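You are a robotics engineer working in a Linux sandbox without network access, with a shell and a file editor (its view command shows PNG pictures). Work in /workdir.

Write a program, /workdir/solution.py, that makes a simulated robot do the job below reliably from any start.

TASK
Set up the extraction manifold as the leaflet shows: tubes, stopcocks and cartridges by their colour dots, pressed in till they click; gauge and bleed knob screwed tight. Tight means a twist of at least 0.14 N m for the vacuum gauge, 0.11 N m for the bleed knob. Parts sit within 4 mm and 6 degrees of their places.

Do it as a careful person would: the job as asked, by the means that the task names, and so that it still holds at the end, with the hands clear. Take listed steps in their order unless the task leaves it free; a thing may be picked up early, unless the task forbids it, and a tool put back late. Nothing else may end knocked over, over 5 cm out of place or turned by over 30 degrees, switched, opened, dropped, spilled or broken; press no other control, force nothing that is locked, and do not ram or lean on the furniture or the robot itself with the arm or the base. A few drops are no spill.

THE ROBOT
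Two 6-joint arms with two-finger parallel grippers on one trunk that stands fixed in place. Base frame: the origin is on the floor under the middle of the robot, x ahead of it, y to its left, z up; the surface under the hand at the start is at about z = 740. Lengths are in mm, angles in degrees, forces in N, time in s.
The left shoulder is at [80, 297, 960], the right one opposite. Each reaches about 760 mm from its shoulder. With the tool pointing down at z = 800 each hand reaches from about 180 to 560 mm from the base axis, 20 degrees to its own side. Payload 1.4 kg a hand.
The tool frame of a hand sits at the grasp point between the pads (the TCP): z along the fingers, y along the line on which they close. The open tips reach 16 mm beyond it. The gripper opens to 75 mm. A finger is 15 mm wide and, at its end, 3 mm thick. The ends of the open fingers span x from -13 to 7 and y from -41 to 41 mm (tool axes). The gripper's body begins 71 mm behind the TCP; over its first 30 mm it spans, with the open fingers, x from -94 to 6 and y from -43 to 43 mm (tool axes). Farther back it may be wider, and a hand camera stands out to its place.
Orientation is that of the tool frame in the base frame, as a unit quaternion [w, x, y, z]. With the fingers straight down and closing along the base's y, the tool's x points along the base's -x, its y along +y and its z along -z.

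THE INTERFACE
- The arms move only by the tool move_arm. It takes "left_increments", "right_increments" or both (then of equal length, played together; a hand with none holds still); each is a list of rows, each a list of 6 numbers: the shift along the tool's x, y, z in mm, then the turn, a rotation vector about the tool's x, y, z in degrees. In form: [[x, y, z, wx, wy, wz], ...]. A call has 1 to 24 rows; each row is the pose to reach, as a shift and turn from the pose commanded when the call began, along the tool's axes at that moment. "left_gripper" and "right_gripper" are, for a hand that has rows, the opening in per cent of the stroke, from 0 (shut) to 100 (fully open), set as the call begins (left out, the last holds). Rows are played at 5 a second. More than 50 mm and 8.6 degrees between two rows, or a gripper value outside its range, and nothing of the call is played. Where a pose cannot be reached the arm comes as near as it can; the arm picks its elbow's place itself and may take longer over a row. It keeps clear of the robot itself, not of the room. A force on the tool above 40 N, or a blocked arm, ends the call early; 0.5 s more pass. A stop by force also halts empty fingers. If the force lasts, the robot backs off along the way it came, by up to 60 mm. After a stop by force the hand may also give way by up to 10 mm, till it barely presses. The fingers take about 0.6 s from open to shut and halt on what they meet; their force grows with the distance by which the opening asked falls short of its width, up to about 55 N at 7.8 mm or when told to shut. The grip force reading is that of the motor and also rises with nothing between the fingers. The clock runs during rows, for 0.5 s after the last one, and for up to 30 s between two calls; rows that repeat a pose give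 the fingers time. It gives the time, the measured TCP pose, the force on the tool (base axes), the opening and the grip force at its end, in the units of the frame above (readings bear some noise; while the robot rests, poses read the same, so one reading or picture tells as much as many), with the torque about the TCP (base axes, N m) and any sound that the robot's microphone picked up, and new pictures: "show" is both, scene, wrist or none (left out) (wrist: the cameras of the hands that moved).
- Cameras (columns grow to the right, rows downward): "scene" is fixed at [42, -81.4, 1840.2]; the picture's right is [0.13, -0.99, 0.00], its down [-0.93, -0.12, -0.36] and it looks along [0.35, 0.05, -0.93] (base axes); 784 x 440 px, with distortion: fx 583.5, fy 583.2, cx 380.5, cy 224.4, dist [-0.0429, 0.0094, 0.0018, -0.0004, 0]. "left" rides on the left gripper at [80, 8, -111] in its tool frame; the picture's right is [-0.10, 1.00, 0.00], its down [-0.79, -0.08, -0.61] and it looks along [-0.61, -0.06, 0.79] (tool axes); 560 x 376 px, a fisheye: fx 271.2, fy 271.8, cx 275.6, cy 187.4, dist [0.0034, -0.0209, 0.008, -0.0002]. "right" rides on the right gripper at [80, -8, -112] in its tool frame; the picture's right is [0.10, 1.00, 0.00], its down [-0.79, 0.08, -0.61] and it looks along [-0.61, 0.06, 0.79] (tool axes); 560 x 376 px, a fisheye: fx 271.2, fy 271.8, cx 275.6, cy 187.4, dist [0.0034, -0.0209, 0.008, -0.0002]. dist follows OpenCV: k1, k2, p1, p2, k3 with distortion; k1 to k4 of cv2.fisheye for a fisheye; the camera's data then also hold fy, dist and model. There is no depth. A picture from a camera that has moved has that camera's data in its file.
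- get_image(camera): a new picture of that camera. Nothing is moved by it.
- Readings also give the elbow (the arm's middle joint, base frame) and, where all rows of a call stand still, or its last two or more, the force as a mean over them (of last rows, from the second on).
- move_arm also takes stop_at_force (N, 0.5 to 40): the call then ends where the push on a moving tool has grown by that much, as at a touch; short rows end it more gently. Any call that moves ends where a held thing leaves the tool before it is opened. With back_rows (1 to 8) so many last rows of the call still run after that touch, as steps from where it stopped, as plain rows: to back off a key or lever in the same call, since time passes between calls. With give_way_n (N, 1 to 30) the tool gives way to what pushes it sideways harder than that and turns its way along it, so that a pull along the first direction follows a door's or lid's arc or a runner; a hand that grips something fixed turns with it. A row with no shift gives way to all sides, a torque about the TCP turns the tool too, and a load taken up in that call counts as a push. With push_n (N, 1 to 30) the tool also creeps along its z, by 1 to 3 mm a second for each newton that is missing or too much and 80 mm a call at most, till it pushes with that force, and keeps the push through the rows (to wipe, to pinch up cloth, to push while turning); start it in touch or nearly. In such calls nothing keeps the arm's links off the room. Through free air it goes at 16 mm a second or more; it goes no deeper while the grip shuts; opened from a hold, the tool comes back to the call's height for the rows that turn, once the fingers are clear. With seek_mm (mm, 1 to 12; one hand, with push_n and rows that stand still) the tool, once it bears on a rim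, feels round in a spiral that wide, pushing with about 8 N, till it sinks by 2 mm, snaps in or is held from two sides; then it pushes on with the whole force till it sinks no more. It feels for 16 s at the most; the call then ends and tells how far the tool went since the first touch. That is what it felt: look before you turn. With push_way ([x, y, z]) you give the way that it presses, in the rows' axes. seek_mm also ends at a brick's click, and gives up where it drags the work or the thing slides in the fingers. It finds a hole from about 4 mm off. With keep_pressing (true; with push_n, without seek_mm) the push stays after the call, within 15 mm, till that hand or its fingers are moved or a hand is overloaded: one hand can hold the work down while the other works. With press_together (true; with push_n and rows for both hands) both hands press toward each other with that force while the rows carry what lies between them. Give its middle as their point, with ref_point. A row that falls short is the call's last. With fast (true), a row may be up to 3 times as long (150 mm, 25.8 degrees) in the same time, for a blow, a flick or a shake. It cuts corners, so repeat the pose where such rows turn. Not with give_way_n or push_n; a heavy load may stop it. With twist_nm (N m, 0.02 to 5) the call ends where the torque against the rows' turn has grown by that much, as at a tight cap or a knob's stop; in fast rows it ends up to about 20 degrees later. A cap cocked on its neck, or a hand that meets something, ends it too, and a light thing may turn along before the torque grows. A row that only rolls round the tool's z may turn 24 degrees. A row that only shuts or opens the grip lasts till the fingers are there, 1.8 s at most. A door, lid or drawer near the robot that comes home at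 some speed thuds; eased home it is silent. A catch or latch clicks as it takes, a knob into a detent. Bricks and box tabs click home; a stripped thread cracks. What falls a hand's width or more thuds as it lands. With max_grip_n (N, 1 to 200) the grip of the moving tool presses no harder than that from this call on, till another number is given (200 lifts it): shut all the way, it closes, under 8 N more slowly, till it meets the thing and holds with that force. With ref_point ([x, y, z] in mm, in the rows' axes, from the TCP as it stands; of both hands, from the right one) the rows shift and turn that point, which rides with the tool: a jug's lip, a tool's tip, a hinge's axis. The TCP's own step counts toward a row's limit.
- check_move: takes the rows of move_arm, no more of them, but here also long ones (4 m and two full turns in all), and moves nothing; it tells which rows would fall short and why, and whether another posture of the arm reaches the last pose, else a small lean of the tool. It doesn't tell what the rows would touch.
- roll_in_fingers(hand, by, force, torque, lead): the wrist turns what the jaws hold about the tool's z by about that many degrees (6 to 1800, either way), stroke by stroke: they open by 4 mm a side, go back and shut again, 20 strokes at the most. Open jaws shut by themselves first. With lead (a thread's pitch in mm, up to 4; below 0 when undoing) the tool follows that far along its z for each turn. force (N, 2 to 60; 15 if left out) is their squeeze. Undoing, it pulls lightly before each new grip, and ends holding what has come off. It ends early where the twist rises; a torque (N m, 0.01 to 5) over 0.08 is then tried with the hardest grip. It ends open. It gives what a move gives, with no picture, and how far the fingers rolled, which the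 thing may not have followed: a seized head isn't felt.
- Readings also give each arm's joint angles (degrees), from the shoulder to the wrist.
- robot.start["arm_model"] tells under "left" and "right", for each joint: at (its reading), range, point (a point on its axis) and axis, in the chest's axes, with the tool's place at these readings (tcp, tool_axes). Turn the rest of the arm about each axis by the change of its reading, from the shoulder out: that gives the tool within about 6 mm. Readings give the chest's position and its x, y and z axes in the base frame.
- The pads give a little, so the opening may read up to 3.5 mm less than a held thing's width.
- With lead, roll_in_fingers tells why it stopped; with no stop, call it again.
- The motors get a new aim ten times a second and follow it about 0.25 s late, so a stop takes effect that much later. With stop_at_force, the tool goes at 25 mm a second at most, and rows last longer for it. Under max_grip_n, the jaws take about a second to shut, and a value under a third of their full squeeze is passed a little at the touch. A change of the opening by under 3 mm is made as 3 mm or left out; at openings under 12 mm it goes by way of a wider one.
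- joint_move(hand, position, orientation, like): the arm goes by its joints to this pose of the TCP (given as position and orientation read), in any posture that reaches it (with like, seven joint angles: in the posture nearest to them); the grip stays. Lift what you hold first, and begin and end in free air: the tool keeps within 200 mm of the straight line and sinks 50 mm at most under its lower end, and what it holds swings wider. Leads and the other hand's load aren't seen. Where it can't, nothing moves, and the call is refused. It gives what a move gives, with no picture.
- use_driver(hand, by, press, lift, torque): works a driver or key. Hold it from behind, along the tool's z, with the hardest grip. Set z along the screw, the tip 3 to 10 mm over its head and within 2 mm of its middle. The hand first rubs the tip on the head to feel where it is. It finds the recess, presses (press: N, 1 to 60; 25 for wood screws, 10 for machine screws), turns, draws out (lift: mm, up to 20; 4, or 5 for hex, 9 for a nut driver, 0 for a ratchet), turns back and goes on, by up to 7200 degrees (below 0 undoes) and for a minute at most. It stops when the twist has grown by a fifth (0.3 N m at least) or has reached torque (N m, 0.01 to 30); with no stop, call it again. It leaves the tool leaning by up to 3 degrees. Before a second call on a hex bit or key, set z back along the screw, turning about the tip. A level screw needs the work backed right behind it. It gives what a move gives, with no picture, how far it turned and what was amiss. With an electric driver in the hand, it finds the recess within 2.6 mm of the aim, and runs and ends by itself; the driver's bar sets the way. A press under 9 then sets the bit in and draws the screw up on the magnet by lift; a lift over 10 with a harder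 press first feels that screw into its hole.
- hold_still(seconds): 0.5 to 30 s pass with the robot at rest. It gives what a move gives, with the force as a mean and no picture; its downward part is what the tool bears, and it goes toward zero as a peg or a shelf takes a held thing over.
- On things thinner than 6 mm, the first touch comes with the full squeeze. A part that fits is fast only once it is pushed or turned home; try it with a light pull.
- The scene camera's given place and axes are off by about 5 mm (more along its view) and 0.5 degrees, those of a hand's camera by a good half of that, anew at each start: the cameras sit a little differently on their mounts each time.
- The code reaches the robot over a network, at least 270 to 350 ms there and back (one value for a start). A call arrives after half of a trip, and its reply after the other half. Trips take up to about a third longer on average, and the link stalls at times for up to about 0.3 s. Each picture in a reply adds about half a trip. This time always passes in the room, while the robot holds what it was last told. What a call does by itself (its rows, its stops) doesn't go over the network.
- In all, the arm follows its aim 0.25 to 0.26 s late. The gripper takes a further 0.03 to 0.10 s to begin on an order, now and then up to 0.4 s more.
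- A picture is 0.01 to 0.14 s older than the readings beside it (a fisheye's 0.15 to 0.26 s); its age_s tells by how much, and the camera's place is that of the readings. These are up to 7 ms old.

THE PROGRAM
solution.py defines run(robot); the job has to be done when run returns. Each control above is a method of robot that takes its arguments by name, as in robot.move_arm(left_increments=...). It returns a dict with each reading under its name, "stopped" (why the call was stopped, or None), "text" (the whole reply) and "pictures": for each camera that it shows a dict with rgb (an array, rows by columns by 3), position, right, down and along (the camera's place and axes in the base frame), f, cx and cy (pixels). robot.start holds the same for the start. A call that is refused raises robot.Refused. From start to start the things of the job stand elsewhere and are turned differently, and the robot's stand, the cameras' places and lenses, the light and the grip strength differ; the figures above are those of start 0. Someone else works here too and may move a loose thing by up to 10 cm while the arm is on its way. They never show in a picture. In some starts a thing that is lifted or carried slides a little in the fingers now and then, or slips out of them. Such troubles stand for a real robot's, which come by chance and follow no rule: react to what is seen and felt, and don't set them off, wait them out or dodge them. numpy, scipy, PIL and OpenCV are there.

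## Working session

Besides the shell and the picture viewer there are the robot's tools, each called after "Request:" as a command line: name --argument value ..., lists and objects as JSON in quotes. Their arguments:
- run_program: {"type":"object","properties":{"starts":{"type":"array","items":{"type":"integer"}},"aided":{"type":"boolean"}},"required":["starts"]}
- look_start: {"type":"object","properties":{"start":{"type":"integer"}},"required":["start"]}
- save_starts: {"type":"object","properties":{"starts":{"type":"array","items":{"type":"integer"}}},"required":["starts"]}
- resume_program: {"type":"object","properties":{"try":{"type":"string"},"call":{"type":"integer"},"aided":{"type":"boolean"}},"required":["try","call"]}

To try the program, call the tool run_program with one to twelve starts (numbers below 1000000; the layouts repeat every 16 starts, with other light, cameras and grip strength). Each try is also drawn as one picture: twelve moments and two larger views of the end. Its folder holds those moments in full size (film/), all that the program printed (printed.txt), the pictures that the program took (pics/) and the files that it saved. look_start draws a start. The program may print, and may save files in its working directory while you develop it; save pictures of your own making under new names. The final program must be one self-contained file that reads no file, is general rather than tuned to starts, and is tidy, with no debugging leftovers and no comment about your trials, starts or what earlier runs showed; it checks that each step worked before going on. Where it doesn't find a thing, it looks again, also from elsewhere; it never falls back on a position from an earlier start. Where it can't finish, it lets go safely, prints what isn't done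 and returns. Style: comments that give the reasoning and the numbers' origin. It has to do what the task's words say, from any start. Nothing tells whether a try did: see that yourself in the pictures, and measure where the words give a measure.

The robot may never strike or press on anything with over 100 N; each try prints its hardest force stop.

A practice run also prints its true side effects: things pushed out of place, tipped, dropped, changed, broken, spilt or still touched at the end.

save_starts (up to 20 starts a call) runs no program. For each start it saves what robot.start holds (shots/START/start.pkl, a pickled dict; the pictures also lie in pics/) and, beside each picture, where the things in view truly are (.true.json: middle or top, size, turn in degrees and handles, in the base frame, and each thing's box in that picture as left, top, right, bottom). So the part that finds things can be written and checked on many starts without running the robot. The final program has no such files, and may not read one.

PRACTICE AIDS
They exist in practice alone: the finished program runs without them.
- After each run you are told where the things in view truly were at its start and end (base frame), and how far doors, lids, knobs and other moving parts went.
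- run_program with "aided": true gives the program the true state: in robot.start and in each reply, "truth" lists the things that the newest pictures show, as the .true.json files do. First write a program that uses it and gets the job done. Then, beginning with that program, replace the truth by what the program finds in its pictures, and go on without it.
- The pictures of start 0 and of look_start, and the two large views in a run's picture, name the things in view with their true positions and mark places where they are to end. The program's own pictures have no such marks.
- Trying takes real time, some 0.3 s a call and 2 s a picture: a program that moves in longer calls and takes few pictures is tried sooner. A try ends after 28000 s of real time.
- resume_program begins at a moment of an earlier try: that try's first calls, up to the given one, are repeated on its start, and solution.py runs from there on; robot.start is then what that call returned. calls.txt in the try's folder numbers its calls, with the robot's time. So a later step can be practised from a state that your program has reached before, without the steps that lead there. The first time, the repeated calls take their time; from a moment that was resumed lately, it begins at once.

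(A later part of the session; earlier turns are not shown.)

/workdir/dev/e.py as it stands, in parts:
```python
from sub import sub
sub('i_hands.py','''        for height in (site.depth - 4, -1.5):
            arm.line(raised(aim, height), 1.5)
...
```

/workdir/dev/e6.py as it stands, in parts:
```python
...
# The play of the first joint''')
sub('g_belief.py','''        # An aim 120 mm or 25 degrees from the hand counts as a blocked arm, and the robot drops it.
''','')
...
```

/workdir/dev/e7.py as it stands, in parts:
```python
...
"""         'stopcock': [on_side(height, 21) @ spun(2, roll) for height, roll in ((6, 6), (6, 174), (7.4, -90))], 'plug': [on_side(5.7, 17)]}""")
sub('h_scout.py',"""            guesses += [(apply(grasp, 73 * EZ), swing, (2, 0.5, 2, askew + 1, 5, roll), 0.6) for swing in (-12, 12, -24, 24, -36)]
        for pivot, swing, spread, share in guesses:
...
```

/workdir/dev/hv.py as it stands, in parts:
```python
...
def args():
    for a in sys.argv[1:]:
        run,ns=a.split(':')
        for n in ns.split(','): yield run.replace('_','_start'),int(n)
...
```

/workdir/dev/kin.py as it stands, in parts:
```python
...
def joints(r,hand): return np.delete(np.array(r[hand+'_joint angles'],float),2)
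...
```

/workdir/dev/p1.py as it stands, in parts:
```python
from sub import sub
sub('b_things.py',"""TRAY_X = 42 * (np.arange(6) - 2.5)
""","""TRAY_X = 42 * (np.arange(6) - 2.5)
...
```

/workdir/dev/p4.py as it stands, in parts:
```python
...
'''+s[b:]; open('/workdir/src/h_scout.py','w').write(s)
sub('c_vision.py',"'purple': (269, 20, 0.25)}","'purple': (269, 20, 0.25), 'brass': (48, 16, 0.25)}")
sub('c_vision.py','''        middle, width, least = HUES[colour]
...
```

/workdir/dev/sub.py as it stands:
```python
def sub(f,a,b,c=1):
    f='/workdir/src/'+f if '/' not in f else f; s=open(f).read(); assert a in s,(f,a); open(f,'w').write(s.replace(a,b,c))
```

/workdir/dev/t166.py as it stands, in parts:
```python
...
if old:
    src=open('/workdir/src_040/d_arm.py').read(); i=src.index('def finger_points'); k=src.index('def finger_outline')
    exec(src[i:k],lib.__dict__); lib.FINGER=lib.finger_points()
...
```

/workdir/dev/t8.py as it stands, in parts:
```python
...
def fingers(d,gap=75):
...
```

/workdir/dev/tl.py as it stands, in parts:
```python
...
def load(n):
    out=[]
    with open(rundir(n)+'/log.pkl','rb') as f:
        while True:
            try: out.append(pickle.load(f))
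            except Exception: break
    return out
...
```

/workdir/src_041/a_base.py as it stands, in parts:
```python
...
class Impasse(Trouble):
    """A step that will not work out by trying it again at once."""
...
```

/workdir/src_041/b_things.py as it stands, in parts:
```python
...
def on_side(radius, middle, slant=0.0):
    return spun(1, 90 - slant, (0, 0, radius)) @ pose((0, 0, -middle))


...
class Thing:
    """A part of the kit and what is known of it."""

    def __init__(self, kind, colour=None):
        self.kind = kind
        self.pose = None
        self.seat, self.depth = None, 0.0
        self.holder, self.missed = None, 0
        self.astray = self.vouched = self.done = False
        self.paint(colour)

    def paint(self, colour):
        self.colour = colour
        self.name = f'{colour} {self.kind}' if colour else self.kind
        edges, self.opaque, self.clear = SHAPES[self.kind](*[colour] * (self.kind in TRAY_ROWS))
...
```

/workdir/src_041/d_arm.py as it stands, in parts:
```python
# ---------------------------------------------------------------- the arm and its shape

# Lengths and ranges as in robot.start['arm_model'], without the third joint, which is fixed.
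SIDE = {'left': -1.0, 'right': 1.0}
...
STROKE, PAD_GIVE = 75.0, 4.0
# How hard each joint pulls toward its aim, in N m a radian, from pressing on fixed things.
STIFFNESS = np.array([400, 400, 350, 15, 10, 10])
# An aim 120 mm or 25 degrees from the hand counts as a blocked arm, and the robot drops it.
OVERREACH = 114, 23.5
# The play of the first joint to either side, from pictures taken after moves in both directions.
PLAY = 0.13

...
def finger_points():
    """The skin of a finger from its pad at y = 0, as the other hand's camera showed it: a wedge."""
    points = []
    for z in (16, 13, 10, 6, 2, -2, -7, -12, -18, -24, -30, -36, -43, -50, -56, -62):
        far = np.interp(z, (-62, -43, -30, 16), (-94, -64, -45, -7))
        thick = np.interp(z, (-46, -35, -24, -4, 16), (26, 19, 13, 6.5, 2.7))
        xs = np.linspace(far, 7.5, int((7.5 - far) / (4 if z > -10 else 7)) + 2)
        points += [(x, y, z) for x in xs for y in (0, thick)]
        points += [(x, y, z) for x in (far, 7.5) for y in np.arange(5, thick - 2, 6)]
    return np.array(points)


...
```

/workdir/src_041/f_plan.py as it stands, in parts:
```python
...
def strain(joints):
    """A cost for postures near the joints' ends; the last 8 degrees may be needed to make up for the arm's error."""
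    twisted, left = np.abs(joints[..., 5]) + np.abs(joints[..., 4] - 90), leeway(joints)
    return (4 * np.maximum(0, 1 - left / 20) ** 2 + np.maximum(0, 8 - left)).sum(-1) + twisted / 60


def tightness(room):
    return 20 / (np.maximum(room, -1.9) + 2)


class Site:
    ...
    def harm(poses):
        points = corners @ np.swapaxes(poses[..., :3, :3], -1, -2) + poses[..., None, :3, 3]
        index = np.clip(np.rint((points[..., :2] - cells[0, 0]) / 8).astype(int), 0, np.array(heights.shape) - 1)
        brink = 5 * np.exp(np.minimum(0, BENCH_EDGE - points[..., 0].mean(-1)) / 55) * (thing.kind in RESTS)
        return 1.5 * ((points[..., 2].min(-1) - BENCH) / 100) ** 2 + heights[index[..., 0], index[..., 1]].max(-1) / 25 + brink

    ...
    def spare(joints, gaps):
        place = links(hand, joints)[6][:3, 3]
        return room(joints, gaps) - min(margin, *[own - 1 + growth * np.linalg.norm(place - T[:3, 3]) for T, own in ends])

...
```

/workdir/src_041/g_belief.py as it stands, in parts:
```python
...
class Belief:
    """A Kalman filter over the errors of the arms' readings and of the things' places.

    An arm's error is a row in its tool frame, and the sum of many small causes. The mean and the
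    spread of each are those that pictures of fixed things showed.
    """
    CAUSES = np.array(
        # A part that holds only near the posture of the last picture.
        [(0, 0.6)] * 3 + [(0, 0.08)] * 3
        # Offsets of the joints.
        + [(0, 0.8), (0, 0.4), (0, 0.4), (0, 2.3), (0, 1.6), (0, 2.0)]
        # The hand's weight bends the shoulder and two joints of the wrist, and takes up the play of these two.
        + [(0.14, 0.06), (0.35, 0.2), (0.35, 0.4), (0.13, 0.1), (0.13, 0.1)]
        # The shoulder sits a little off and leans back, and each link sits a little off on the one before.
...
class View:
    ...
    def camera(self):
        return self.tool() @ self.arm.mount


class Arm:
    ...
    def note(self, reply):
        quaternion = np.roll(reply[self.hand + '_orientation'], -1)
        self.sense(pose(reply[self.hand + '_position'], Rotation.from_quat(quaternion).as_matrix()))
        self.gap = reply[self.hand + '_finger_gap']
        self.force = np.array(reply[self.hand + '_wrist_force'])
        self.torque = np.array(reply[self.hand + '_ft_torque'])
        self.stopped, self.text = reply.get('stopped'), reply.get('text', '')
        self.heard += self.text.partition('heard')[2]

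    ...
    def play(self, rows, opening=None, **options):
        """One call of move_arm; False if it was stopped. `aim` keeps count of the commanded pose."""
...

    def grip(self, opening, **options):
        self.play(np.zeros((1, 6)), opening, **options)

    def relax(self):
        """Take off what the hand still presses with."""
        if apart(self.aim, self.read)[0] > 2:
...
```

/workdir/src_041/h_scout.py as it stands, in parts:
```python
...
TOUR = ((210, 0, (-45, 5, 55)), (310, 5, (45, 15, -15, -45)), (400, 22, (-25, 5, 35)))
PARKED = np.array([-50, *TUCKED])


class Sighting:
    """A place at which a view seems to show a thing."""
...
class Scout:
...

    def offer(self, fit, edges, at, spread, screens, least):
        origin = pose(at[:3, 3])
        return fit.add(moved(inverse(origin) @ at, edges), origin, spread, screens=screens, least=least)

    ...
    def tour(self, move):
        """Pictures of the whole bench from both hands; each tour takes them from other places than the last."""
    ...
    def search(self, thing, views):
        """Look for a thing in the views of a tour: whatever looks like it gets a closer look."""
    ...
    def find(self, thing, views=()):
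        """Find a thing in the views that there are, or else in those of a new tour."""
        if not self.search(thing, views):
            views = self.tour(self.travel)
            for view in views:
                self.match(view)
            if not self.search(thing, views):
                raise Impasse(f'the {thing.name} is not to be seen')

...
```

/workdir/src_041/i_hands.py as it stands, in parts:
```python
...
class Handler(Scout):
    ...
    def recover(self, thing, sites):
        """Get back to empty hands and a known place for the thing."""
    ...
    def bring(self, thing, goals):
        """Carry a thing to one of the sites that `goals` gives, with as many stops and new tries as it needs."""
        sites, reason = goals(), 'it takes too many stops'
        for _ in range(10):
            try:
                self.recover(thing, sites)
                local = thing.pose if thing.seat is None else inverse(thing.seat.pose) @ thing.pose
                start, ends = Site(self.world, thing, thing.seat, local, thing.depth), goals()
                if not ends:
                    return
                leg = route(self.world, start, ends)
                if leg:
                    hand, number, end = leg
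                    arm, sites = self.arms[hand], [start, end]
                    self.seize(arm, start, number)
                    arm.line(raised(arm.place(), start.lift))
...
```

```bash
cd /workdir; cat src/f_plan.py
```

```text
# ---------------------------------------------------------------- planning grips

# Round parts: the width between the pads, the width to open for, and places to hold them: the
# height in the part, how far beyond the TCP it lies (the tips end at 16), and a cost.
ROUND_GRIPS = {'tube': (16, 16, ((90, 7, 0), (93, 9, 1), (70, 5, 2), (88, 11, 3), (50, 11, 4), (75, 13, 6))),
               'cartridge': (15.6, 21, ((45, 6, 0), (36, 8, 1), (70, 4, 4), (45, 11, 3), (58, 11, 4), (25, 11, 4),
                                        (45, 13, 6), (68, 13, 7))),
               'stopcock': (12, 12, ((29, 7, 0), (31, 11, 3), (32, 13, 6), (35, 13, 8), (31, 14.5, 8), (31, 16, 11))),
               'plug': (11.4, 11.4, ((20, 9, 0), (21, 12, 3), (17, 14, 6), (17, 16, 9))),
               'gauge': (42, 42, ((30, 4, 0), (30, 9, 1), (37, 4, 2), (34, 11, 3))),
               'knob': (26, 26, ((22, 8, 0), (25, 9, 1), (22, 11, 2), (18, 11, 3)))}
# The fingers open by twice the hand's usual miss on each side, at the least.
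SLACK = 3.0
# Costs rank plans by their risk: an easy carry has about 7, and a stop on the way adds this much.
STOPOVER = 12.0


@functools.cache
def grips(kind):
    """All grips on a kind of thing, each with the tool's pose in the thing's frame.

    Grips that end in the same hold share their key: those that differ by a spin of a round thing,
    and those that are tilted against the lid's bar, which squares itself to the pads.
    """
    if kind == 'rack':
        rows = [(azimuth, lean, 0, 0, 97, 4, width, width + 8, 8 * (width > 6) + abs(lean - 15) / 30)
                for azimuth, width in ((90, 6), (270, 6), (0, 30), (180, 30)) for lean in range(-60, 76, 5)]
    elif kind == 'lid':
        rows = [(azimuth, lean, tilt, x, 32 + tip_drop(lean, 9) + 0.28 * abs(tilt), 9, 24, 34 - abs(tilt) / 2.5,
                 (x / 12) ** 2 + abs(lean) / 15 + abs(tilt))
                for azimuth in (0, 180) for lean in range(-20, 56, 5) for x in (0, -12, 12, -24, 24) for tilt in (0, -7, 7, -14, 14)]
    else:
        width, span, places = ROUND_GRIPS[kind]
        # A stopcock has ten flats, and may turn in the fingers unless two of them meet the pads.
        rows = [(azimuth, lean, tilt, 0, height, beyond, width, span + abs(tilt) / 3,
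                 cost + min(abs(lean - 20) / 15, 4) + abs(tilt) / 4)
                for lean in range(-180, 180, 5) for height, beyond, cost in places
                for tilt in (range(-30, 31, 10) if kind in VALVE_HOLES and abs(lean) < 75
                             else (0, -13, 13) if kind in ('tube', 'cartridge') and beyond > 12 else [0])
                for azimuth in range(0, 360, 36 if kind == 'stopcock' else 10)]
    azimuth, lean, tilt, x, height, beyond, width, span, cost = np.array(rows, float).T
    axes = turn(2, azimuth) @ turn(0, tilt) @ turn(1, 180 - lean)
    frames = pose(np.column_stack([x, 0 * x, height]), axes) @ pose(np.outer(-beyond, EZ))
    # Its lever is in the way of many grips on a stopcock.
    if kind == 'stopcock':
        own, hand = Solids(Thing(kind).solids(pose())), hand_balls(HANDS[0], round(span[0] + 2 * SLACK))[0]
        cost[[(own.distance(apply(T, hand[:, :3]), 6) - hand[:, 3]).min() < 0.8 for T in frames]] = np.inf
    key = np.arange(len(rows)) // (36 if kind in SPINNING else 5 if kind == 'lid' else 1)
    return SimpleNamespace(frame=frames, lean=lean, tilt=tilt, height=height, firm=beyond <= 12, width=width, span=span, cost=cost, key=key)


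def tip_drop(lean, beyond):
    """How far the tips' lowest corner is under a point on the tool's axis."""
    return 7.5 * abs(np.sin(np.radians(lean))) + (16 - beyond) * np.cos(np.radians(lean))


def clearance(hand, joints, gap, solids, load=None, within=25.0):
    """How far the arm, and the balls of its load in the tool's frame, are from the solids."""
    frames = links(hand, joints)
    parts = [(frames[6], part) for part in (*hand_balls(hand, round(gap)), load) if part is not None]
    for T, part in parts + [(frames[k], part) for k, part in ARM_BALLS.items()]:
        gaps = solids.distance(apply(T, part[:, :3]), max(within, 0) + part[:, 3].max() + 1)
        within = min(within, (gaps - part[:, 3]).min())
    return within


def rough_clearance(hand, poses, gaps, solids):
    """The same for many tool poses at once, from the hand's corners alone."""
    corners = [(7.5, 2.7, 16), (-7, 2.7, 16), (7.5, 13, -24), (-39, 13, -24), (-23, 6.5, -4), (-64, 24, -43), (7.5, 26, -47)]
    fixed = [(x, y, z, 3) for x in (-94, -44, 6) for y in (-43, 0, 43) for z in (-62, -92) if x == -94 or y and z == -62]
    fixed = np.array(fixed + [(-OFFSET, 0, -180, 38), (84, -8 * SIDE[hand], -117, 26)])
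    fingers = corners + np.outer(gaps / 2, EY)[:, None]
    points = np.concatenate([fingers, fingers * (1, -1, 1), np.tile(fixed[:, :3], (len(poses), 1, 1))], 1)
    points = points @ poses[:, :3, :3].transpose(0, 2, 1) + poses[:, None, :3, 3]
    radii = np.r_[np.zeros(2 * len(corners)), fixed[:, 3]]
    return np.min([(solids.distance(points[:, some].reshape(-1, 3), 8 + radii[some].max()).reshape(len(poses), -1)
                    - radii[some]).min(1) for some in (radii < 5, radii > 5)], 0).clip(max=8)


def strain(joints):
    """A cost for postures near the joints' ends; the last 8 degrees may be needed to make up for the arm's error."""
    twisted, left = np.abs(joints[..., 5]) + np.abs(joints[..., 4] - 90), leeway(joints)
    return (4 * np.maximum(0, 1 - left / 20) ** 2 + np.maximum(0, 8 - left)).sum(-1) + twisted / 60


def tightness(room):
    return 20 / (np.maximum(room, -1.9) + 2)


class Site:
    """A pose in which a thing is taken or put, and the grips that a hand can use there.

    The pose is given in the frame of the seat, if there is one; the thing sits `depth` deep in it.
    With `slide` it is let go so much higher, and goes the rest of the way down its hole by itself.
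    """

    def __init__(self, world, thing, seat, local, depth=0.0, slide=0):
        self.thing, self.seat, self.slide = thing, seat, slide
        self.local, self.depth = raised(local, slide), depth - slide
        self.at, self.lift = self.place(), max(depth + 15, 30)
        self.others, self.own = world.obstacles([thing]), Solids(thing.solids(self.at))
        self.table, self.bad_luck, self.guesses, self.checked = grips(thing.kind), world.bad_luck, {}, {}
        self.usable = self.table.firm | (seat is not world.lid)
        # A valve part is turned by so much before it is let go of, so the hand needs room for that.
        self.twist = 20 * (seat is world.tank and thing.kind in VALVE_HOLES)
        if thing is world.lid and self.at[2, 2] > 0.997:
            self.usable = self.table.tilt == 0

    def place(self):
        return self.local if self.seat is None else self.seat.pose @ self.local

    def hover(self, frame):
        """The height over a grip from which the tips are well above the thing."""
        return max(self.lift, self.own.high[:, 2].max() + 14 - apply(self.at @ frame, (0, 0, 16))[2])

    def awkward(self, poses):
        return 8 * np.abs(poses[..., 2, 1]) + self.bad_luck(poses)

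    def guess(self, hand):
        """A hopeful cost of each grip, from the joints and the hand's corners."""
        if hand not in self.guesses:
            _, slope, rise = (self.at[2, :3] @ self.table.frame[:, :3, :3]).T
            some = np.flatnonzero((rise < -0.25) & (np.abs(slope) < 0.52) & self.usable)
            poses = self.at @ self.table.frame[some]
            low, high = posture(hand, poses), posture(hand, raised(poses, self.lift))
            able = np.minimum(leeway(low), leeway(high)).min(1) > 3
            some, costs = some[able], np.full(len(slope), np.inf)
            if len(some):
                room = rough_clearance(hand, poses[able], self.table.span[some] + 2 * SLACK, self.others)
                costs[some] = (np.where(room > 0.8, tightness(room), np.inf) + strain(low[able]) + strain(high[able]) / 2
                               + self.awkward(poses[able]) + self.table.cost[some] / 2)
            costs = costs.reshape(self.table.key[-1] + 1, -1)
            self.guesses[hand] = np.maximum(costs, np.roll(costs, self.twist // 10, 1))
        return self.guesses[hand]

    def cost(self, hand, frame, gap, least=0.8):
        """The cost of the open hand's way straight down to a grip; endless if it has less room than asked."""
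        heights = [height for height in (0, 8, 18, 30, 50, 75, 100) if height < self.hover(frame) - 4]
        way = posture(hand, pose(np.outer(heights + [self.hover(frame)], EZ)) @ self.at @ frame)
        # Nothing else may stand between the fingers either, as they go this way shut too.
        room = clearance(hand, way[0], 0, self.others, within=8) if leeway(way).min() > 1.5 + least else -np.inf
        for joints in way:
            if room < least or clearance(hand, joints, gap, self.own, within=2) < least:
                return np.inf
            room = clearance(hand, joints, gap, self.others, within=room)
        cost = tightness(room) + strain(way[0]) + strain(way[-1]) / 2 + self.awkward(self.at @ frame)
        if self.seat is None:
            eye = apply(links(hand, way[-1])[6], camera_place(hand))
            cost += 3 * screened((self.own.low.min(0) + self.own.high.max(0))[None] / 2, eye, self.others, -2, 25)[0]
        elif self.seat.kind == 'lid':
            # A hand that leans far has the lid beyond its picture's border, and its wrist is too soft to press with 30 N.
            T = self.at @ frame
            shown = (apply(inverse(T) @ self.seat.pose, self.seat.edges[::8, POINT])[:, 0] < camera_place(hand)[0] - 20).mean()
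            softness = max(np.divide(apart(T, straining(hand, T, -30 * EZ, inverse(frame)[:3, 3])), OVERREACH))
            cost += 10 * max(0, 0.25 - shown) + 12 * max(0, softness - 1)
        return cost if room >= least else np.inf

    def best(self, hand, key):
        """The cost and number of the best grip with this key."""
        if (hand, key) not in self.checked:
            guesses, best = self.guess(hand)[key], (np.inf, 0)
            for k in np.argsort(guesses)[:8]:
                if guesses[k] < best[0] - 0.5:
                    number = key * len(guesses) + k
                    cost = self.cost(hand, self.table.frame[number], self.table.span[number] + 2 * SLACK)
                    best = min(best, (cost + self.table.cost[number] / 2, number))
            self.checked[hand, key] = best
        return self.checked[hand, key]

    def opening(self, hand, frame, span):
        """As wide as the fingers can open here without coming much nearer to anything."""
        narrow = self.cost(hand, frame, span + 2 * SLACK, -1.5)
        wider = [span + 2 * slack for slack in (8, 6, 4.5)]
        return next((gap for gap in wider if self.cost(hand, frame, gap, -1.5) < narrow + 0.7), span + 2 * SLACK)

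    def spin_for(self, hand, hold, span):
        """The cost and the spin of the best way to put the thing here as it now lies in the hand."""
        spins = spun(2, np.arange(0, 360 if self.thing.kind in SPINNING else 1, 5.0))
        poses = self.at @ spins @ inverse(hold)
        joints, gap, best = posture(hand, poses), span + 2 * SLACK, (np.inf, 0)
        guesses = (tightness(rough_clearance(hand, poses, np.full(len(poses), gap), self.others)) + 1.5 * strain(joints)
                   + self.awkward(poses) + np.where(leeway(joints).min(1) > 0, 0, np.inf))
        guesses = np.maximum(guesses, np.roll(guesses, self.twist // 5))
        for k in np.argsort(guesses):
            if guesses[k] < best[0] - 0.3:
                best = min(best, (max(self.cost(hand, spins[j] @ inverse(hold), gap, -1.5) for j in {k, k - self.twist // 5}), k))
        return best[0], spins[best[1]]


def transfer(start, end):
    """The best way to carry a thing from one site to another in one grip: cost, hand, grip's number."""
    guesses = np.array([start.guess(hand).min(1) + end.guess(hand).min(1) for hand in HANDS])
    best = np.inf, HANDS[0], 0
    for count, cell in enumerate(np.argsort(guesses, axis=None)[:120]):
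        # The longer the search has gone on, the more a grip must promise to be worth a check.
        if guesses.flat[cell] >= best[0] - count / 8:
            break
        hand, key = HANDS[cell // guesses.shape[1]], cell % guesses.shape[1]
        cost, number = start.best(hand, key)
        if cost < best[0]:
            best = min(best, (cost + end.best(hand, key)[0], hand, number))
    return best


def rough_grip(site):
    """Any pinch at all of a small thing that no proper grip reaches: hand, tool's pose in the thing, opening."""
    solids, ranked = site.thing.solids(site.at), []
    azimuth, lean, tilt, aside, beyond = np.array(list(itertools.product(
        range(0, 360, 10), range(-45, 76, 8), range(-40, 41, 10), (0, -4, 4), (5, 9, 13))), float).T
    axes, middle = turn(2, azimuth) @ turn(0, tilt) @ turn(1, 180 - lean), solids[0][0][:3, 3]
    reach = axes[:, :, 1] @ (skin(solids)[:, :3] - middle).T
    gaps = np.minimum(np.ptp(reach, axis=1) + 2 * SLACK, STROKE)
    poses = pose(middle) @ pose(axes=axes) @ pose(np.column_stack([aside, (reach.min(1) + reach.max(1)) / 2, -beyond]))
    # Closing pads turn a thing square to themselves, unless they meet it nearly end on.
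    costs = 12 * (axes[:, :, 1] @ site.at[:3, 2]) ** 2 + np.abs(aside) + beyond ** 2 / 20 + site.awkward(poses)
    for hand in HANDS:
        joints = posture(hand, poses)
        some = np.flatnonzero(np.minimum(leeway(joints), leeway(posture(hand, raised(poses, site.lift)))).min(1) > 2)
        room = rough_clearance(hand, poses[some], gaps[some], site.others) if len(some) else np.zeros(0)
        ranked += [(cost, hand, k) for cost, k, free in zip(costs[some] + tightness(room) + strain(joints[some]), some, room) if free > 0]
    for _, hand, k in sorted(ranked)[:1500]:
        if np.isfinite(site.cost(hand, inverse(site.at) @ poses[k], gaps[k], 0)):
            return hand, inverse(site.at) @ poses[k], gaps[k]
    raise Impasse(f'no hand gets at the {site.thing.name}')


def best_stroke(site):
    """The grip from which a hand turns a valve part farthest: hand, tool's pose in the part, angle."""
    table, ranked = site.table, []
    usable = (np.abs(table.lean - 15) < 50) & (table.tilt == 0) & np.isin(table.height, (25, 30))
    for hand, key in itertools.product(HANDS, np.unique(table.key[usable])):
        costs, frames = site.guess(hand)[key].copy(), table.frame[table.key == key]
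        gap = table.span[table.key == key][0] + 2 * SLACK
        for k in np.flatnonzero(np.isfinite(costs)):
            if clearance(hand, posture(hand, site.at @ frames[k]), gap, site.others, within=5) < 3.5:
                costs[k] = np.inf
        for k in np.flatnonzero(np.isfinite(costs)):
            worst = np.maximum.accumulate(costs[k - np.arange(15)])
            # Gripping and letting go take as long as turning by 60 degrees and back.
            merits = 100 * np.arange(15) / (np.arange(15) + 6) - 1.5 * worst - 20 * frames[k][2, 0] ** 2
            ranked.append((merits.max(), hand, frames[k], gap, 10 * merits.argmax()))
    for _, hand, frame_, gap, angle in sorted(ranked, key=lambda entry: -entry[0]):
        if angle >= 20 and np.isfinite([site.cost(hand, spun(2, -a) @ frame_, gap) for a in (0, angle)]).all():
            return hand, frame_, angle
    raise Trouble(f'no hand can turn the {site.thing.name}')


# ---------------------------------------------------------------- planning ways

# All joints but the first, with the hand drawn in and high over everything on the bench.
TUCKED = (5, 100, 55, 90, 0)


def cheapest_chain(costs, true_cost, rounds):
    """The cheapest chain from node 0 to node 1. The costs are hopes: only promising legs are checked."""
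    checked = set()
    for _ in range(rounds):
        before = dijkstra(costs, indices=1, return_predecessors=True)[1]
        if before[0] < 0:
            break
        chain = [0]
        while chain[-1] != 1:
            chain.append(before[chain[-1]])
        fresh = [leg for leg in zip(chain, chain[1:]) if leg not in checked]
        if not fresh:
            return chain
        for leg in fresh:
            checked.add(leg)
            costs[leg] = costs[leg[::-1]] = true_cost(*leg)
            if np.isinf(costs[leg]):
                break
    return None


def bench_room(world, thing):
    """A function that tells how far points of the bench are from other things and from its edges."""
    cells = np.stack(np.meshgrid(np.arange(*AREA[0], 4.0), np.arange(*AREA[1], 4.0), BENCH, indexing='ij'), -1)[:, :, 0]
    solids = Solids([s for t in world.placed([thing]) for s in t.solids()])
    room = np.min([solids.distance(cells.reshape(-1, 3) + height * EZ, 70) for height in (5, 25)], 0)
    # The bench is known to reach a little beyond where things stood on it.
    inside = np.minimum(cells[..., :2] - world.borders[0], world.borders[1] - cells[..., :2]).min(-1)
    room = np.minimum(room.reshape(cells.shape[:2]), np.minimum(inside + 40, cells[..., 0] - BENCH_EDGE))

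    def lookup(points):
        index = np.clip(np.rint((points[..., :2] - cells[0, 0, :2]) / 4).astype(int), 0, np.array(room.shape) - 1)
        return room[index[..., 0], index[..., 1]]

    return lookup


def footprint(thing, at):
    points = skin(thing.solids(at))[:, :2]
    return points[np.unique(np.rint(points / 12), axis=0, return_index=True)[1]]


def free_holes(world, thing):
    """Sites in the tray's holes in which nothing else stands.

    The rack's holes count only for a tube that fell: one that is pulled out tends to lift the rack.
    """
    rows = {'tube': ('tube', 'cartridge'), 'cartridge': ('tube', 'cartridge'), 'stopcock': ('stopcock',), 'plug': ('stopcock',)}
    holes = [(world.tray, place, TRAY_TOP) for row, place, _ in TRAY_HOLES if row in rows.get(thing.kind, ())]
    holes += [(world.rack, (x, 0, 4), RACK_TOP) for x in PORTS.values() if thing.kind == 'tube' and thing.astray]
    taken = np.array([t.pose[:3, 3] for t in world.placed([thing])])
    return [Site(world, thing, seat, spun(2, angle, place), rim - place[2]) for seat, place, rim in holes
            if np.linalg.norm(taken - apply(seat.pose, place), axis=1).min() > 10
            for angle in ([0] if thing.kind in SPINNING else range(0, 360, 30))]


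def free_spots(world, thing):
    """Sites on the open bench: handy for the one arm, for the other, for both, and near the thing."""
    room, sites = bench_room(world, thing), []
    spots = np.stack(np.meshgrid(np.arange(220, 600, 15.0), np.arange(-600, 600, 15.0), BENCH), -1).reshape(-1, 3)
    awkward = [np.abs(np.linalg.norm((spots - shoulder(hand))[:, :2], axis=1) - 360) for hand in HANDS]
    wishes = awkward + [2 * np.maximum(*awkward), np.minimum(*awkward) + np.linalg.norm(spots - thing.pose[:3, 3], axis=1)]
    for rest in RESTS.get(thing.kind, [pose()])[:2]:
        for angle in [0] if thing.kind in SPINNING and rest[2, 2] > 0.9 else range(0, 360, 30):
            free = room(spots[:, None, :2] + footprint(thing, spun(2, angle) @ rest)).min(1)
            for k in {np.argmin(wish + np.abs(spots[:, 1]) / 10 + 3000 / np.maximum(free, 0.1)) for wish in wishes}:
                if free[k] > 12:
                    sites.append(Site(world, thing, None, spun(2, angle, spots[k]) @ rest))
    return sites


def route(world, start, goals):
    """The first leg of the best chain of carries to one of the goals: hand, grip's number, site."""
    legs = {}

    def true_cost(a, b):
        if b != 1 and (a, b) not in legs:
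            legs[a, b] = transfer(sites[a], sites[b])
        return costs[a, b] if b == 1 else legs[a, b][0] + STOPOVER

    # Node 1 stands for all goals. Stopovers are only looked at if no single carry is good enough.
    for stopovers in (False, True):
        sites = [start, start] + goals
        if stopovers:
            sites += free_holes(world, start.thing) + (free_spots(world, start.thing) if start.seat is None else [])
        guesses = np.array([np.concatenate([site.guess(hand).min(1) for hand in HANDS]) for site in sites])
        costs = np.array([(guesses + row).min(1) for row in guesses]) + STOPOVER
        costs[1] = costs[:, 1] = [1 + site.slide / 4 if site in goals else np.inf for site in sites]
        chain = cheapest_chain(costs, true_cost, 120)
        if chain and (stopovers or legs[0, chain[1]][0] < STOPOVER + 10):
            return *legs[0, chain[1]][1:], sites[chain[1]]
    return None


def drag_grips():
    """Ways to pull the lid along the bench: the tool's pose in the lid, whether it hooks, a cost."""
    for azimuth, x, lean, tilt in itertools.product((0, 180), (0, -45, 45, -95, 95), range(-20, 51, 10), (0, -12, 12, -22, 22)):
        axes = turn(2, azimuth) @ turn(0, tilt) @ turn(1, 180 - lean)
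        place = x, 0, 31.5 + tip_drop(lean, 9) + 0.28 * abs(tilt)
        yield pose(place, axes) @ pose((0, 0, -9)), False, abs(x) / 30 + abs(lean) / 15 + abs(tilt) / 2
    # Open fingers hook behind the bar with the corners on the camera's side, which reaches farthest.
    for azimuth, x, lean in itertools.product((90, -90), (0, -20, 20), range(0, 56, 5)):
        corner = x, np.sign(azimuth) * (17 + 9 * np.tan(np.radians(lean))), 33
        yield tool_pose(corner, azimuth, lean) @ pose((-7.5, 0, -16)), True, 1 + abs(x) / 10 + (lean / 16) ** 2


def best_drag(world, site):
    """A straight pull that brings the lid nearest to easy reach: hand, tool's pose in it, hook, shift."""
    room, foot = bench_room(world, site.thing), footprint(site.thing, site.at)
    least = min(10, room(foot).min() - 3)
    grid = np.stack(np.meshgrid(*[np.arange(-30, 31)] * 2, 0, indexing='ij'), -1)[:, :, 0]
    shifts = 10 * grid @ site.at[:3, :3].T
    free = room(shifts[:, :, None, :2] + foot).min(2) > least
    radius = np.min([np.linalg.norm((site.at[:3, 3] + shifts - shoulder(hand))[..., :2], axis=2) for hand in HANDS], 0)
    # What is left to do from each place; a place that only leads on to a good one counts as good too.
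    left = np.where(free, np.maximum(radius - 420, 0), np.inf)
    for size in [(1, 3), (3, 1)] * 40:
        left = np.where(free, np.minimum(left, minimum_filter(left, size) + 2), np.inf)
    rays = np.arange(1, 26)[:, None] * spokes(24)[:, None]
    cells = tuple(np.rint(rays[..., k] + 30).astype(int) for k in (0, 1))
    shifts, gains, ranked = 10 * rays @ site.at[:3, :3].T, left[30, 30] - left[cells], []
    for hand, (frame_, hook, cost) in itertools.product(HANDS, drag_grips()):
        gap = 60 if hook else 32
        if leeway(posture(hand, site.at @ frame_)).min() > 3 and np.isfinite(site.cost(hand, frame_, gap, 0.5)):
            joints = posture(hand, pose(shifts) @ site.at @ frame_)
            able = free[cells] & (leeway(joints).min(2) > 3)
            if hook:
                able &= unit(rays) @ unit(frame_[:3, 0] * (1, 1, 0)) > 0.95
            # A pull that misses the lid's middle tends to turn it.
            lever = np.abs(np.cross(frame_[:3, 3], unit(rays))[..., 2])
            merits = np.where(np.logical_and.accumulate(able, 1), gains, -np.inf)
            for ray, k in enumerate(merits.argmax(1)):
                if merits[ray, k] > 3:
                    ranked.append((merits[ray, k] - 5 * cost - lever[ray, k] / 3, hand, frame_, hook, gap, shifts[ray, k]))
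    for _, hand, frame_, hook, gap, shift in sorted(ranked, key=lambda entry: -entry[0]):
        way = posture(hand, pose(np.outer(np.linspace(0, 1, 12), shift)) @ site.at @ frame_)
        if all(clearance(hand, joints, gap, site.others, within=4) > 3 for joints in way):
            return hand, frame_, hook, shift
    return None


def sweep(hand, start, end):
    """About how far the hand's outermost points go, and how far it turns, between two postures."""
    tools = [links(hand, start + (end - start) * share)[6] for share in np.linspace(0, 1, 5)]
    corners = np.array([apply(T, [(0, 0, 16), (100, 0, -120), (-90, 0, -70)]) for T in tools])
    return (4 * np.linalg.norm(np.diff(corners, axis=0), axis=2).max(),
            4 * max(apart(A, B)[1] for A, B in zip(tools, tools[1:])))


def harm_of_a_fall(world, thing, hold):
    """A function of tool poses: how bad it is if the thing falls there.

    Worst is high up, over the tank, or for a thing that can roll, by the bench's near edge.
    """
    large = [t for t in world.placed([world.leaflet]) if t.kind not in RESTS or t.seat]
    T, half, _ = block((-118, 118), (-45, 45), (0, TANK_RIM))
    solids = Solids(FURNITURE[:2] + [s for t in large for s in t.solids()] + [(world.tank.pose @ T, half, 0)])
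    cells = np.moveaxis(np.mgrid[0:1000:8, -1000:1000:8], 0, -1)
    heights = maximum_filter(solids.top(cells) - BENCH, 7 if thing.kind in RESTS else 3)
    own = Solids(thing.solids(pose()))
    corners = apply(hold, list(itertools.product(*zip(own.low.min(0), own.high.max(0)))))

    def harm(poses):
        points = corners @ np.swapaxes(poses[..., :3, :3], -1, -2) + poses[..., None, :3, 3]
        index = np.clip(np.rint((points[..., :2] - cells[0, 0]) / 8).astype(int), 0, np.array(heights.shape) - 1)
        brink = 5 * np.exp(np.minimum(0, BENCH_EDGE - points[..., 0].mean(-1)) / 55) * (thing.kind in RESTS)
        return 1.5 * ((points[..., 2].min(-1) - BENCH) / 100) ** 2 + heights[index[..., 0], index[..., 1]].max(-1) / 25 + brink

    return harm


def find_way(hand, start, end, gap, solids, opening=None, load=None, harm=None):
    """Postures that lead from one to the other in straight joint moves, clear of the solids.

    The shortest chain through a few postures above both ends is tried; a leg that comes too near
    to something is struck out. The margin shrinks toward the ends, to what they have themselves.
    The fingers take their new opening as the last leg begins. A load goes low over the open bench
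    where it can, as a person would carry glassware.
    """
    def room(joints, gaps):
        return min(clearance(hand, joints, some, solids, load, 50) for some in gaps)

    def spare(joints, gaps):
        place = links(hand, joints)[6][:3, 3]
        return room(joints, gaps) - min(margin, *[own - 1 + growth * np.linalg.norm(place - T[:3, 3]) for T, own in ends])

    def true_cost(a, b):
        length, share = sweep(hand, vias[a], vias[b])[0] + 1, 0.0
        while share < 1:
            gaps = [gap] if b != 1 or opening is None else [opening] + [gap] * bool(share * length < 60)
            free = spare(vias[a] + (vias[b] - vias[a]) * share, gaps)
            if free < 0:
                return np.inf
            share += max(free, 5) / length
        return costs[a, b]

    ends = [(links(hand, joints)[6], room(joints, [some])) for joints, some in ((start, gap), (end, opening or gap))]
    high, low = [np.r_[joints[0], TUCKED] for joints in (start, end)], []
    for (T, _), height, back in itertools.product(ends, (35, 70, 120, 180, 250), (0, 0.6, 1.5)):
        inward = unit((shoulder(hand) - T[:3, 3]) * (1, 1, 0))
        high.append(posture(hand, pose(height * (EZ + back * inward)) @ T))
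    lowest, highest = sorted(T[2, 3] + 15 for T, _ in ends)
    for share, level, radius in itertools.product((0, 0.5, 1), (lowest, highest + 10), (80, 170)) if harm else ():
        T = links(hand, start + (end - start) * share)[6]
        low += list(posture(hand, pose(radius * spokes(8, share) + (level - T[2, 3]) * EZ) @ T))
    random = np.random.default_rng(0)
    for nodes, margin, growth, extra in [(high + low, 22, 0.12, 0)] * bool(low) + [(high, 22, 0.12, 0), (high, 12, 0.12, 1), (high, 5, 0.02, 2)]:
        vias = np.vstack([nodes] + [nodes + random.normal(0, (6, 6, 6, 15, 15, 25), np.shape(nodes)) for _ in range(extra)])
        vias = np.vstack([start, end] + [via for via in np.clip(vias, LIMITS[:, 0] + 4, LIMITS[:, 1] - 4) if spare(via, [gap]) > 0])
        costs = np.linalg.norm((vias[:, None] - vias) * (8, 8, 7, 4, 3, 2), axis=2) + 30
        if harm:
            poses = links(hand, np.moveaxis(np.linspace(vias[:, None], vias[None], 9), -1, 0))[6]
            harms = harm(poses)
            costs += 100 + (np.linalg.norm(np.diff(poses[..., :3, 3], axis=0), axis=-1) * (harms[1:] + harms[:-1]) / 2).sum(0)
        chain = cheapest_chain(costs, true_cost, 400)
        if chain:
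            return vias[chain]
    raise Trouble('there is no free way for the arm')
```

```bash
cd /workdir/dev; cat > e200.py <<'E'
from sub import sub
sub('g_belief.py','''    def grip(self, opening, **options):
        self.play(np.zeros((1, 6)), opening, **options)
''','''    def grip(self, opening, **options):
        """Open or shut the fingers. A stop by force halts them on their way, so then they are told again."""
        if not self.play(np.zeros((1, 6)), opening, **options):
            self.play(np.zeros((1, 6)), opening, **options)
''')
sub('g_belief.py','''        self.stopped, self.text = reply.get('stopped'), reply.get('text', '')
''','''        self.time, self.stopped, self.text = reply['time'], reply.get('stopped'), reply.get('text', '')
''')
sub('g_belief.py','''    An arm's error is a row in its tool frame, and the sum of many small causes. The mean and the
    spread of each are those that pictures of fixed things showed.
''','''    An arm's error is a row in its tool frame, and the sum of many small causes. Each has a mean and
    a spread, calibrated for this kind of arm against pictures of fixed things.
''')
sub('d_arm.py','''"""The skin of a finger from its pad at y = 0, as the other hand's camera showed it: a wedge."""''',
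 '''"""The skin of a finger from its pad at y = 0: a wedge, measured with the other hand's camera."""''')
sub('d_arm.py','''# The play of the first joint to either side, from pictures taken after moves in both directions.
''','''# The play of the first joint to either side, calibrated with the hand's camera.
''')
sub('d_arm.py','''# How hard each joint pulls toward its aim, in N m a radian, from pressing on fixed things.
''','''# How hard each joint pulls toward its aim, in N m a radian: its torque over its lag while the tool presses.
''')
sub('b_things.py','''    """A part of the kit and what is known of it."""
''','''    """A part of the kit and what is known of it.

    It sits `depth` deep in its `seat`, or in the hand of its `holder`. `missed` counts the pictures that should
    have shown it; it is `astray` if it has to be found anew, and `vouched` if a search found it where it had been.
    """
''')
sub('h_scout.py','''PARKED = np.array([-50, *TUCKED])
''','''PARKED = np.array([-50, *TUCKED])
# The job takes about 1700 s. After two and a half times that, more tries only risk more harm.
PATIENCE = 4250
''')
sub('h_scout.py','''    def offer(self, fit''','''    def check_time(self):
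        if max(arm.time for arm in self.arms.values()) > PATIENCE:
            raise Impasse('the job has taken too long')

    def offer(self, fit''')
sub('h_scout.py','''        if not self.search(thing, views):
            views = self.tour(self.travel)
''','''        if not self.search(thing, views):
            self.check_time()
            views = self.tour(self.travel)
''')
sub('i_hands.py','''        for _ in range(10):
            try:
                self.recover(thing, sites)
''','''        for _ in range(10):
            self.check_time()
            try:
                self.recover(thing, sites)
''')
sub('d_arm.py','''# ---------------------------------------------------------------- the arm and its shape''','''

# ---------------------------------------------------------------- the arm and its shape''')
E
python e200.py; cd /workdir; cat src/*.py > solution.py; python -m py_compile solution.py; rm -rf __pycache__; python -m pyflakes solution.py 2>&1 | head; python -m pycodestyle --max-line-length=150 solution.py 2>&1 | head -5; grep -n -B3 -- "^# -----" solution.py | cut -c1-90; grep -n -i -E "trial|start [0-9]|earlier run|debug|todo|showed|open\(|print\(" solution.py | cut -c1-170; awk '{ if (length($0)>130) n++ } END {print n, NR}' solution.py; cat dev/dry.py | head -60
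```

```text
python3.13: No module named pyflakes
python3.13: No module named pycodestyle
29-    """A step that will not work out by trying it again at once."""
30-
31-
32:# ---------------------------------------------------------------- poses
--
101-    return pose(place, turn(2, azimuth) @ turn(1, 180 - lean))
102-
103-
104:# ---------------------------------------------------------------- edges and solids
--
250-    return np.hypot(np.maximum(a, 0), np.maximum(b, 0)) + np.minimum(np.maximum(a, b),
251-
252-
253:# ---------------------------------------------------------------- the kit
--
445-                    gauge=[((0, 0, 36), 'pale'), ((0, 0, 8), 'yellow')], knob=[((0, 0,
446-
447-
448:# ---------------------------------------------------------------- pictures
--
771-    return best_few(scored)
772-
773-
774:# ---------------------------------------------------------------- the arm and its sha
--
917-    return (np.column_stack([points, np.clip((6 - points[:, 2]) * 0.04, 0, 4)]),
918-            np.vstack([balls((-OFFSET, 0, -110), (-OFFSET, 0, -180), 38), balls((-10, 
919-                       balls(camera, camera, 26)]))
920:# ---------------------------------------------------------------- the bench
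--
999-        return np.vstack([thing.edges] + rims + [moved(T, r.edges) for r, T in riders.
1000-
1001-
1002:# ---------------------------------------------------------------- planning grips
--
1246-    raise Trouble(f'no hand can turn the {site.thing.name}')
1247-
1248-
1249:# ---------------------------------------------------------------- planning ways
--
1472-    raise Trouble('there is no free way for the arm')
1473-
1474-
1475:# ---------------------------------------------------------------- where the hands tr
--
1750-            self.line(raised(self.place(), rise))
1751-
1752-
1753:# ---------------------------------------------------------------- finding things
--
2152-        world.mark_borders()
2153-
2154-
2155:# ---------------------------------------------------------------- taking and placing
--
2428-        raise Impasse(f'gave up on the {thing.name}: {reason}')
2429-
2430-
2431:# ---------------------------------------------------------------- the job
1292:def footprint(thing, at):
1319:            free = room(spots[:, None, :2] + footprint(thing, spun(2, angle) @ rest)).min(1)
1363:    room, foot = bench_room(world, site.thing), footprint(site.thing, site.at)
2586:                print(f'Not done: the {thing.name} ({self.reasons.get(thing, "an earlier step failed")}).')
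2596:        print(f'Stopped: {trouble}.')
8 2597
# offline dry run of the planner with a fake robot
from t10 import full
from lib import *
import sys,time,copy,traceback
np.set_printoptions(precision=0,suppress=True)
def world_of(s):
    o=full(s); w=World()
    for a,b in zip(w.things,o.things):
        a.paint(b.colour); a.pose=b.pose.copy()
        if b.seat is not None: a.seat=w.tray; a.depth=770-a.pose[2,3]
    if s==15: w.stand.pose=pose((0,-60,0))@w.stand.pose
    w.stocked=True; w.mark_borders(); return w
class FA(Arm):
    def __init__(s,hand,belief):
        s.hand,s.belief=hand,belief; s.load=s.hold=s.grasp=None; s.refuge=0; s.heard=''; s.gap=75; s.joints=PARKED.astype(float); s.read=s.aim=links(hand,s.joints)[6]; s.torque=np.zeros(3); s.n=0; s.rows=0; s.lag=0.
        s.mount=pose((80,0,-111))
    def play(s,rows,opening=None,**o):
        s.aim=s.aim@from_row(np.array(rows[-1],float)); s.sense(s.aim); s.n+=1; s.rows+=len(rows)
        if leeway(s.joints).min()<-1: OUT.append(f'LIMIT{leeway(s.joints).min():.0f}')
        if opening is not None: s.gap=opening or WIDTH[0]
        s.heard+='snap'; return True
    def view(s): return None
    def press(s,f): s.heard+='snap'
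WIDTH=[0]; OUT=[]
class Dry(Job):
    def __init__(s,n):
        s.world=world_of(n); s.belief=Belief(s.world); s.arms={h:FA(h,s.belief) for h in HANDS}; s.reasons={}
    def survey(s): pass
    def match(s,*a): return None,s.world.things
    def confirm(s,*a): pass
    def start_thread(s,arm,site): Job.start_thread(s,arm,site); arm.line(raised(arm.place(),-9)); return True
    def touch_down(s,arm,site,aim): arm.line(raised(aim,3)); return True
    def click_home(s,arm,site): arm.line(raised(arm.place(),-3)); arm.load.done=True; return True
    def seize(s,arm,site,n):
        t=site.table; WIDTH[0]=t.width[n]; s.c=site.best(arm.hand,t.key[n])[0]
        OUT.append(f"{site.thing.kind[:3]}:{arm.hand[0]}{t.lean[n]:.0f}"+(f"t{t.tilt[n]:.0f}" if t.tilt[n] else '')+(f"h{t.height[n]:.0f}" if site.thing.kind in('cartridge','gauge','knob') else ''))
        Job.seize(s,arm,site,n)
    def put(s,arm,site):
        c=site.spin_for(arm.hand,arm.hold,arm.span)[0]+s.c
        OUT[-1]+=(f"({c:.0f})" if c>14 else '')+('' if site.seat in(s.world.tank,s.world.lid) or (site.seat is s.world.rack and abs(site.local[0,3]-PORTS[site.thing.colour])<1) else '>'+(site.seat.kind if site.seat else f'bench{site.at[:2,3]}^{site.at[2,2]:.0f}'))
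        OUT[-1]+=f's{site.slide}' if site.slide else ''
        Job.put(s,arm,site)
    def lower(s,arm,T,step): arm.line(raised(T,4) if arm.load else T,step)
    def screw(s,t):
        w=s.world; hole=pose((*VALVE_HOLES[t.kind],BLOCK_TOP-THREADS[t.kind][1]))
        h,f,a=best_stroke(Site(w,t,w.tank,hole)); OUT.append(f'screw:{h[0]}{a}@{np.degrees(np.arcsin(-f[2,0])):.0f}'); t.done=True; t.pose=w.tank.pose@hole
    def fetch(s,site): WIDTH[0]=30; OUT.append('fetch'); Job.fetch(s,site); t=site.thing; t.pose=spun(2,heading(t.pose[:,2]),t.pose[:3,3]*(1,1,0)+BENCH*EZ)@RESTS[t.kind][np.random.randint(len(RESTS[t.kind]))]
    def relocate(s,t,sites=()): t.astray=False
    def attempt(s,step,things):
        r=Job.attempt(s,step,things); OUT.append('|'); return r
_bd=best_drag
def best_drag(w,site):
    r=_bd(w,site); OUT.append('drag:'+(f"{r[0][0]}{'hook' if r[2] else 'pinch'}x{r[1][0,3]:.0f}L{np.degrees(np.arcsin(-r[1][2,0])):.0f}t{np.degrees(np.arcsin(r[1][2,1])):.0f}{r[3][:2]}" if r else 'NONE')); return r
import lib; lib.best_drag=best_drag
_fw=find_way
WAYS=[]
def find_way(hand,start,end,gap,solids,opening=None,load=None,harm=None):
    t=time.time(); w=_fw(hand,start,end,gap,solids,opening,load,harm)
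    if harm:
        P=np.array([links(hand,a+(b-a)*s)[6] for a,b in zip(w,w[1:]) for s in np.linspace(0,1,15)]); z=np.array([apply(T,load[:,:3])[:,2].min()-BENCH for T in P]); WAYS.append((P,z))
```

```bash
cd /workdir; sed -i '1s/^/\n\n/' src/e_world.py; cat src/*.py > solution.py; sed -i 's/s.lag=0\.$/s.lag=0.; s.time=0/' dev/dry.py; python - <<'E'
import ast,re,pickle,glob
s=open('solution.py').read(); t=ast.parse(s)
names=set()
for n in ast.walk(t):
    if isinstance(n,(ast.FunctionDef,ast.ClassDef)): names.add(n.name)
for n in t.body:
    if isinstance(n,ast.Assign):
        for x in ast.walk(n.targets[0]):
            if isinstance(x,ast.Name): names.add(x.id)
    if isinstance(n,(ast.Import,ast.ImportFrom)):
        for a in n.names: names.add(a.asname or a.name)
print('unused',[n for n in names if len(re.findall(r'\b'+n+r'\b',s))<2])
for f in ast.walk(t):
    if isinstance(f,ast.FunctionDef):
        st={x.id for x in ast.walk(f) if isinstance(x,ast.Name) and isinstance(x.ctx,ast.Store)}|{a.arg for a in f.args.args}
        ld={x.id for x in ast.walk(f) if isinstance(x,ast.Name) and isinstance(x.ctx,ast.Load)}
        if st-ld-{'_','self'}: print(f.name,st-ld-{'_','self'})
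d=pickle.load(open(glob.glob('shots/*/start.pkl')[0],'rb')); print(d['time'])
E
awk 'length($0)>130 {print NR": "$0}' solution.py; cd dev; OMP_NUM_THREADS=1 timeout 280 python dry.py 1 2>&1 | tail -5 | cut -c1-600
```

```text
unused ['run']
0.0
391:          'stopcock': [on_side(height, 21) @ spun(2, roll) for height, roll in ((6, 6), (6, 174), (7.4, -90))], 'plug': [on_side(5.7, 17)]}
518:         return (np.abs((hue - middle + 180) % 360 - 180) < width) & (depth > least) & (value > (0.08 if colour == 'brass' else 0.2))
1034:                 for azimuth in (0, 180) for lean in range(-20, 56, 5) for x in (0, -12, 12, -24, 24) for tilt in (0, -7, 7, -14, 14)]
1052:     return SimpleNamespace(frame=frames, lean=lean, tilt=tilt, height=height, firm=beyond <= 12, width=width, span=span, cost=cost, key=key)
1223:         ranked += [(cost, hand, k) for cost, k, free in zip(costs[some] + tightness(room) + strain(joints[some]), some, room) if free > 0]
1463:     for nodes, margin, growth, extra in [(high + low, 22, 0.12, 0)] * bool(low) + [(high, 22, 0.12, 0), (high, 12, 0.12, 1), (high, 5, 0.02, 2)]:
1465:         vias = np.vstack([start, end] + [via for via in np.clip(vias, LIMITS[:, 0] + 4, LIMITS[:, 1] - 4) if spare(via, [gap]) > 0])
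1959:                 options.append((strain(joints) + distance / 25 + abs(lean - 25) / 15 + 20 * hidden[0] + 3 * hidden[1], hand, T, eye))
1 gau:r20h30 screw:l30@-10 kno:r20h25 screw:r30@-5 | rac:r15 | tub:l30 tub:r25 tub:l35 tub:r20 tub:l15 | car:l50h58>tray lid:r10 | plu:r5 sto:l15>tray sto:r15 sto:l15>tray sto:r15 sto:r15 sto:l15 sto:l15 | car:l40h45 car:r20h45 car:l30h45 car:l30h45 car:l30h45 | [37s 410 calls 2621 rows]
```

```bash
cd /workdir/dev; cat > e201.py <<'E'
from sub import sub
sub('b_things.py',"(7.4, -90))], 'plug': [on_side(5.7, 17)]}","(7.4, -90))],\n         'plug': [on_side(5.7, 17)]}")
sub('c_vision.py',"""        return (np.abs((hue - middle + 180) % 360 - 180) < width) & (depth > least) & (value > (0.08 if colour == 'brass' else 0.2))
""","""        lit = value > (0.08 if colour == 'brass' else 0.2)
        return (np.abs((hue - middle + 180) % 360 - 180) < width) & (depth > least) & lit
""")
sub('f_plan.py',"for x in (0, -12, 12, -24, 24) for tilt in (0, -7, 7, -14, 14)]","for x in (0, -12, 12, -24, 24)\n                for tilt in (0, -7, 7, -14, 14)]")
sub('f_plan.py',"firm=beyond <= 12, width=width,","firm=beyond <= 12,\n                           width=width,")
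sub('f_plan.py',"""        ranked += [(cost, hand, k) for cost, k, free in zip(costs[some] + tightness(room) + strain(joints[some]), some, room) if free > 0]
""","""        totals = costs[some] + tightness(room) + strain(joints[some])
        ranked += [(cost, hand, k) for cost, k, free in zip(totals, some, room) if free > 0]
""")
sub('f_plan.py',"""    for nodes, margin, growth, extra in [(high + low, 22, 0.12, 0)] * bool(low) + [(high, 22, 0.12, 0), (high, 12, 0.12, 1), (high, 5, 0.02, 2)]:
""","""    # Each round that finds no way is followed by one with a smaller margin and more postures to go through.
    rounds = [(high + low, 22, 0.12, 0)] * bool(low) + [(high, 22, 0.12, 0), (high, 12, 0.12, 1), (high, 5, 0.02, 2)]
    for nodes, margin, growth, extra in rounds:
""")
sub('f_plan.py',"""        vias = np.vstack([start, end] + [via for via in np.clip(vias, LIMITS[:, 0] + 4, LIMITS[:, 1] - 4) if spare(via, [gap]) > 0])
""","""        vias = np.clip(vias, LIMITS[:, 0] + 4, LIMITS[:, 1] - 4)
        vias = np.vstack([start, end] + [via for via in vias if spare(via, [gap]) > 0])
""")
sub('h_scout.py',"""                options.append((strain(joints) + distance / 25 + abs(lean - 25) / 15 + 20 * hidden[0] + 3 * hidden[1], hand, T, eye))
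""","""                cost = strain(joints) + distance / 25 + abs(lean - 25) / 15 + 20 * hidden[0] + 3 * hidden[1]
                options.append((cost, hand, T, eye))
""")
E
python e201.py; OMP_NUM_THREADS=1 timeout 280 python dry.py 1 2>&1 | tail -5 | cut -c1-600; cd /workdir; cat src/*.py > solution.py; python -m py_compile solution.py; rm -rf __pycache__; rm -rf src_045; cp -r src src_045; cp solution.py dev/final_045.py
```

```text
1 gau:r20h30 screw:l30@-10 kno:r20h25 screw:r30@-5 | rac:r15 | tub:l30 tub:r25 tub:l35 tub:r20 tub:l15 | car:l50h58>tray lid:r10 | plu:r5 sto:l15>tray sto:r15 sto:l15>tray sto:r15 sto:r15 sto:l15 sto:l15 | car:l40h45 car:r20h45 car:l30h45 car:l30h45 car:l30h45 | [37s 410 calls 2621 rows]
```

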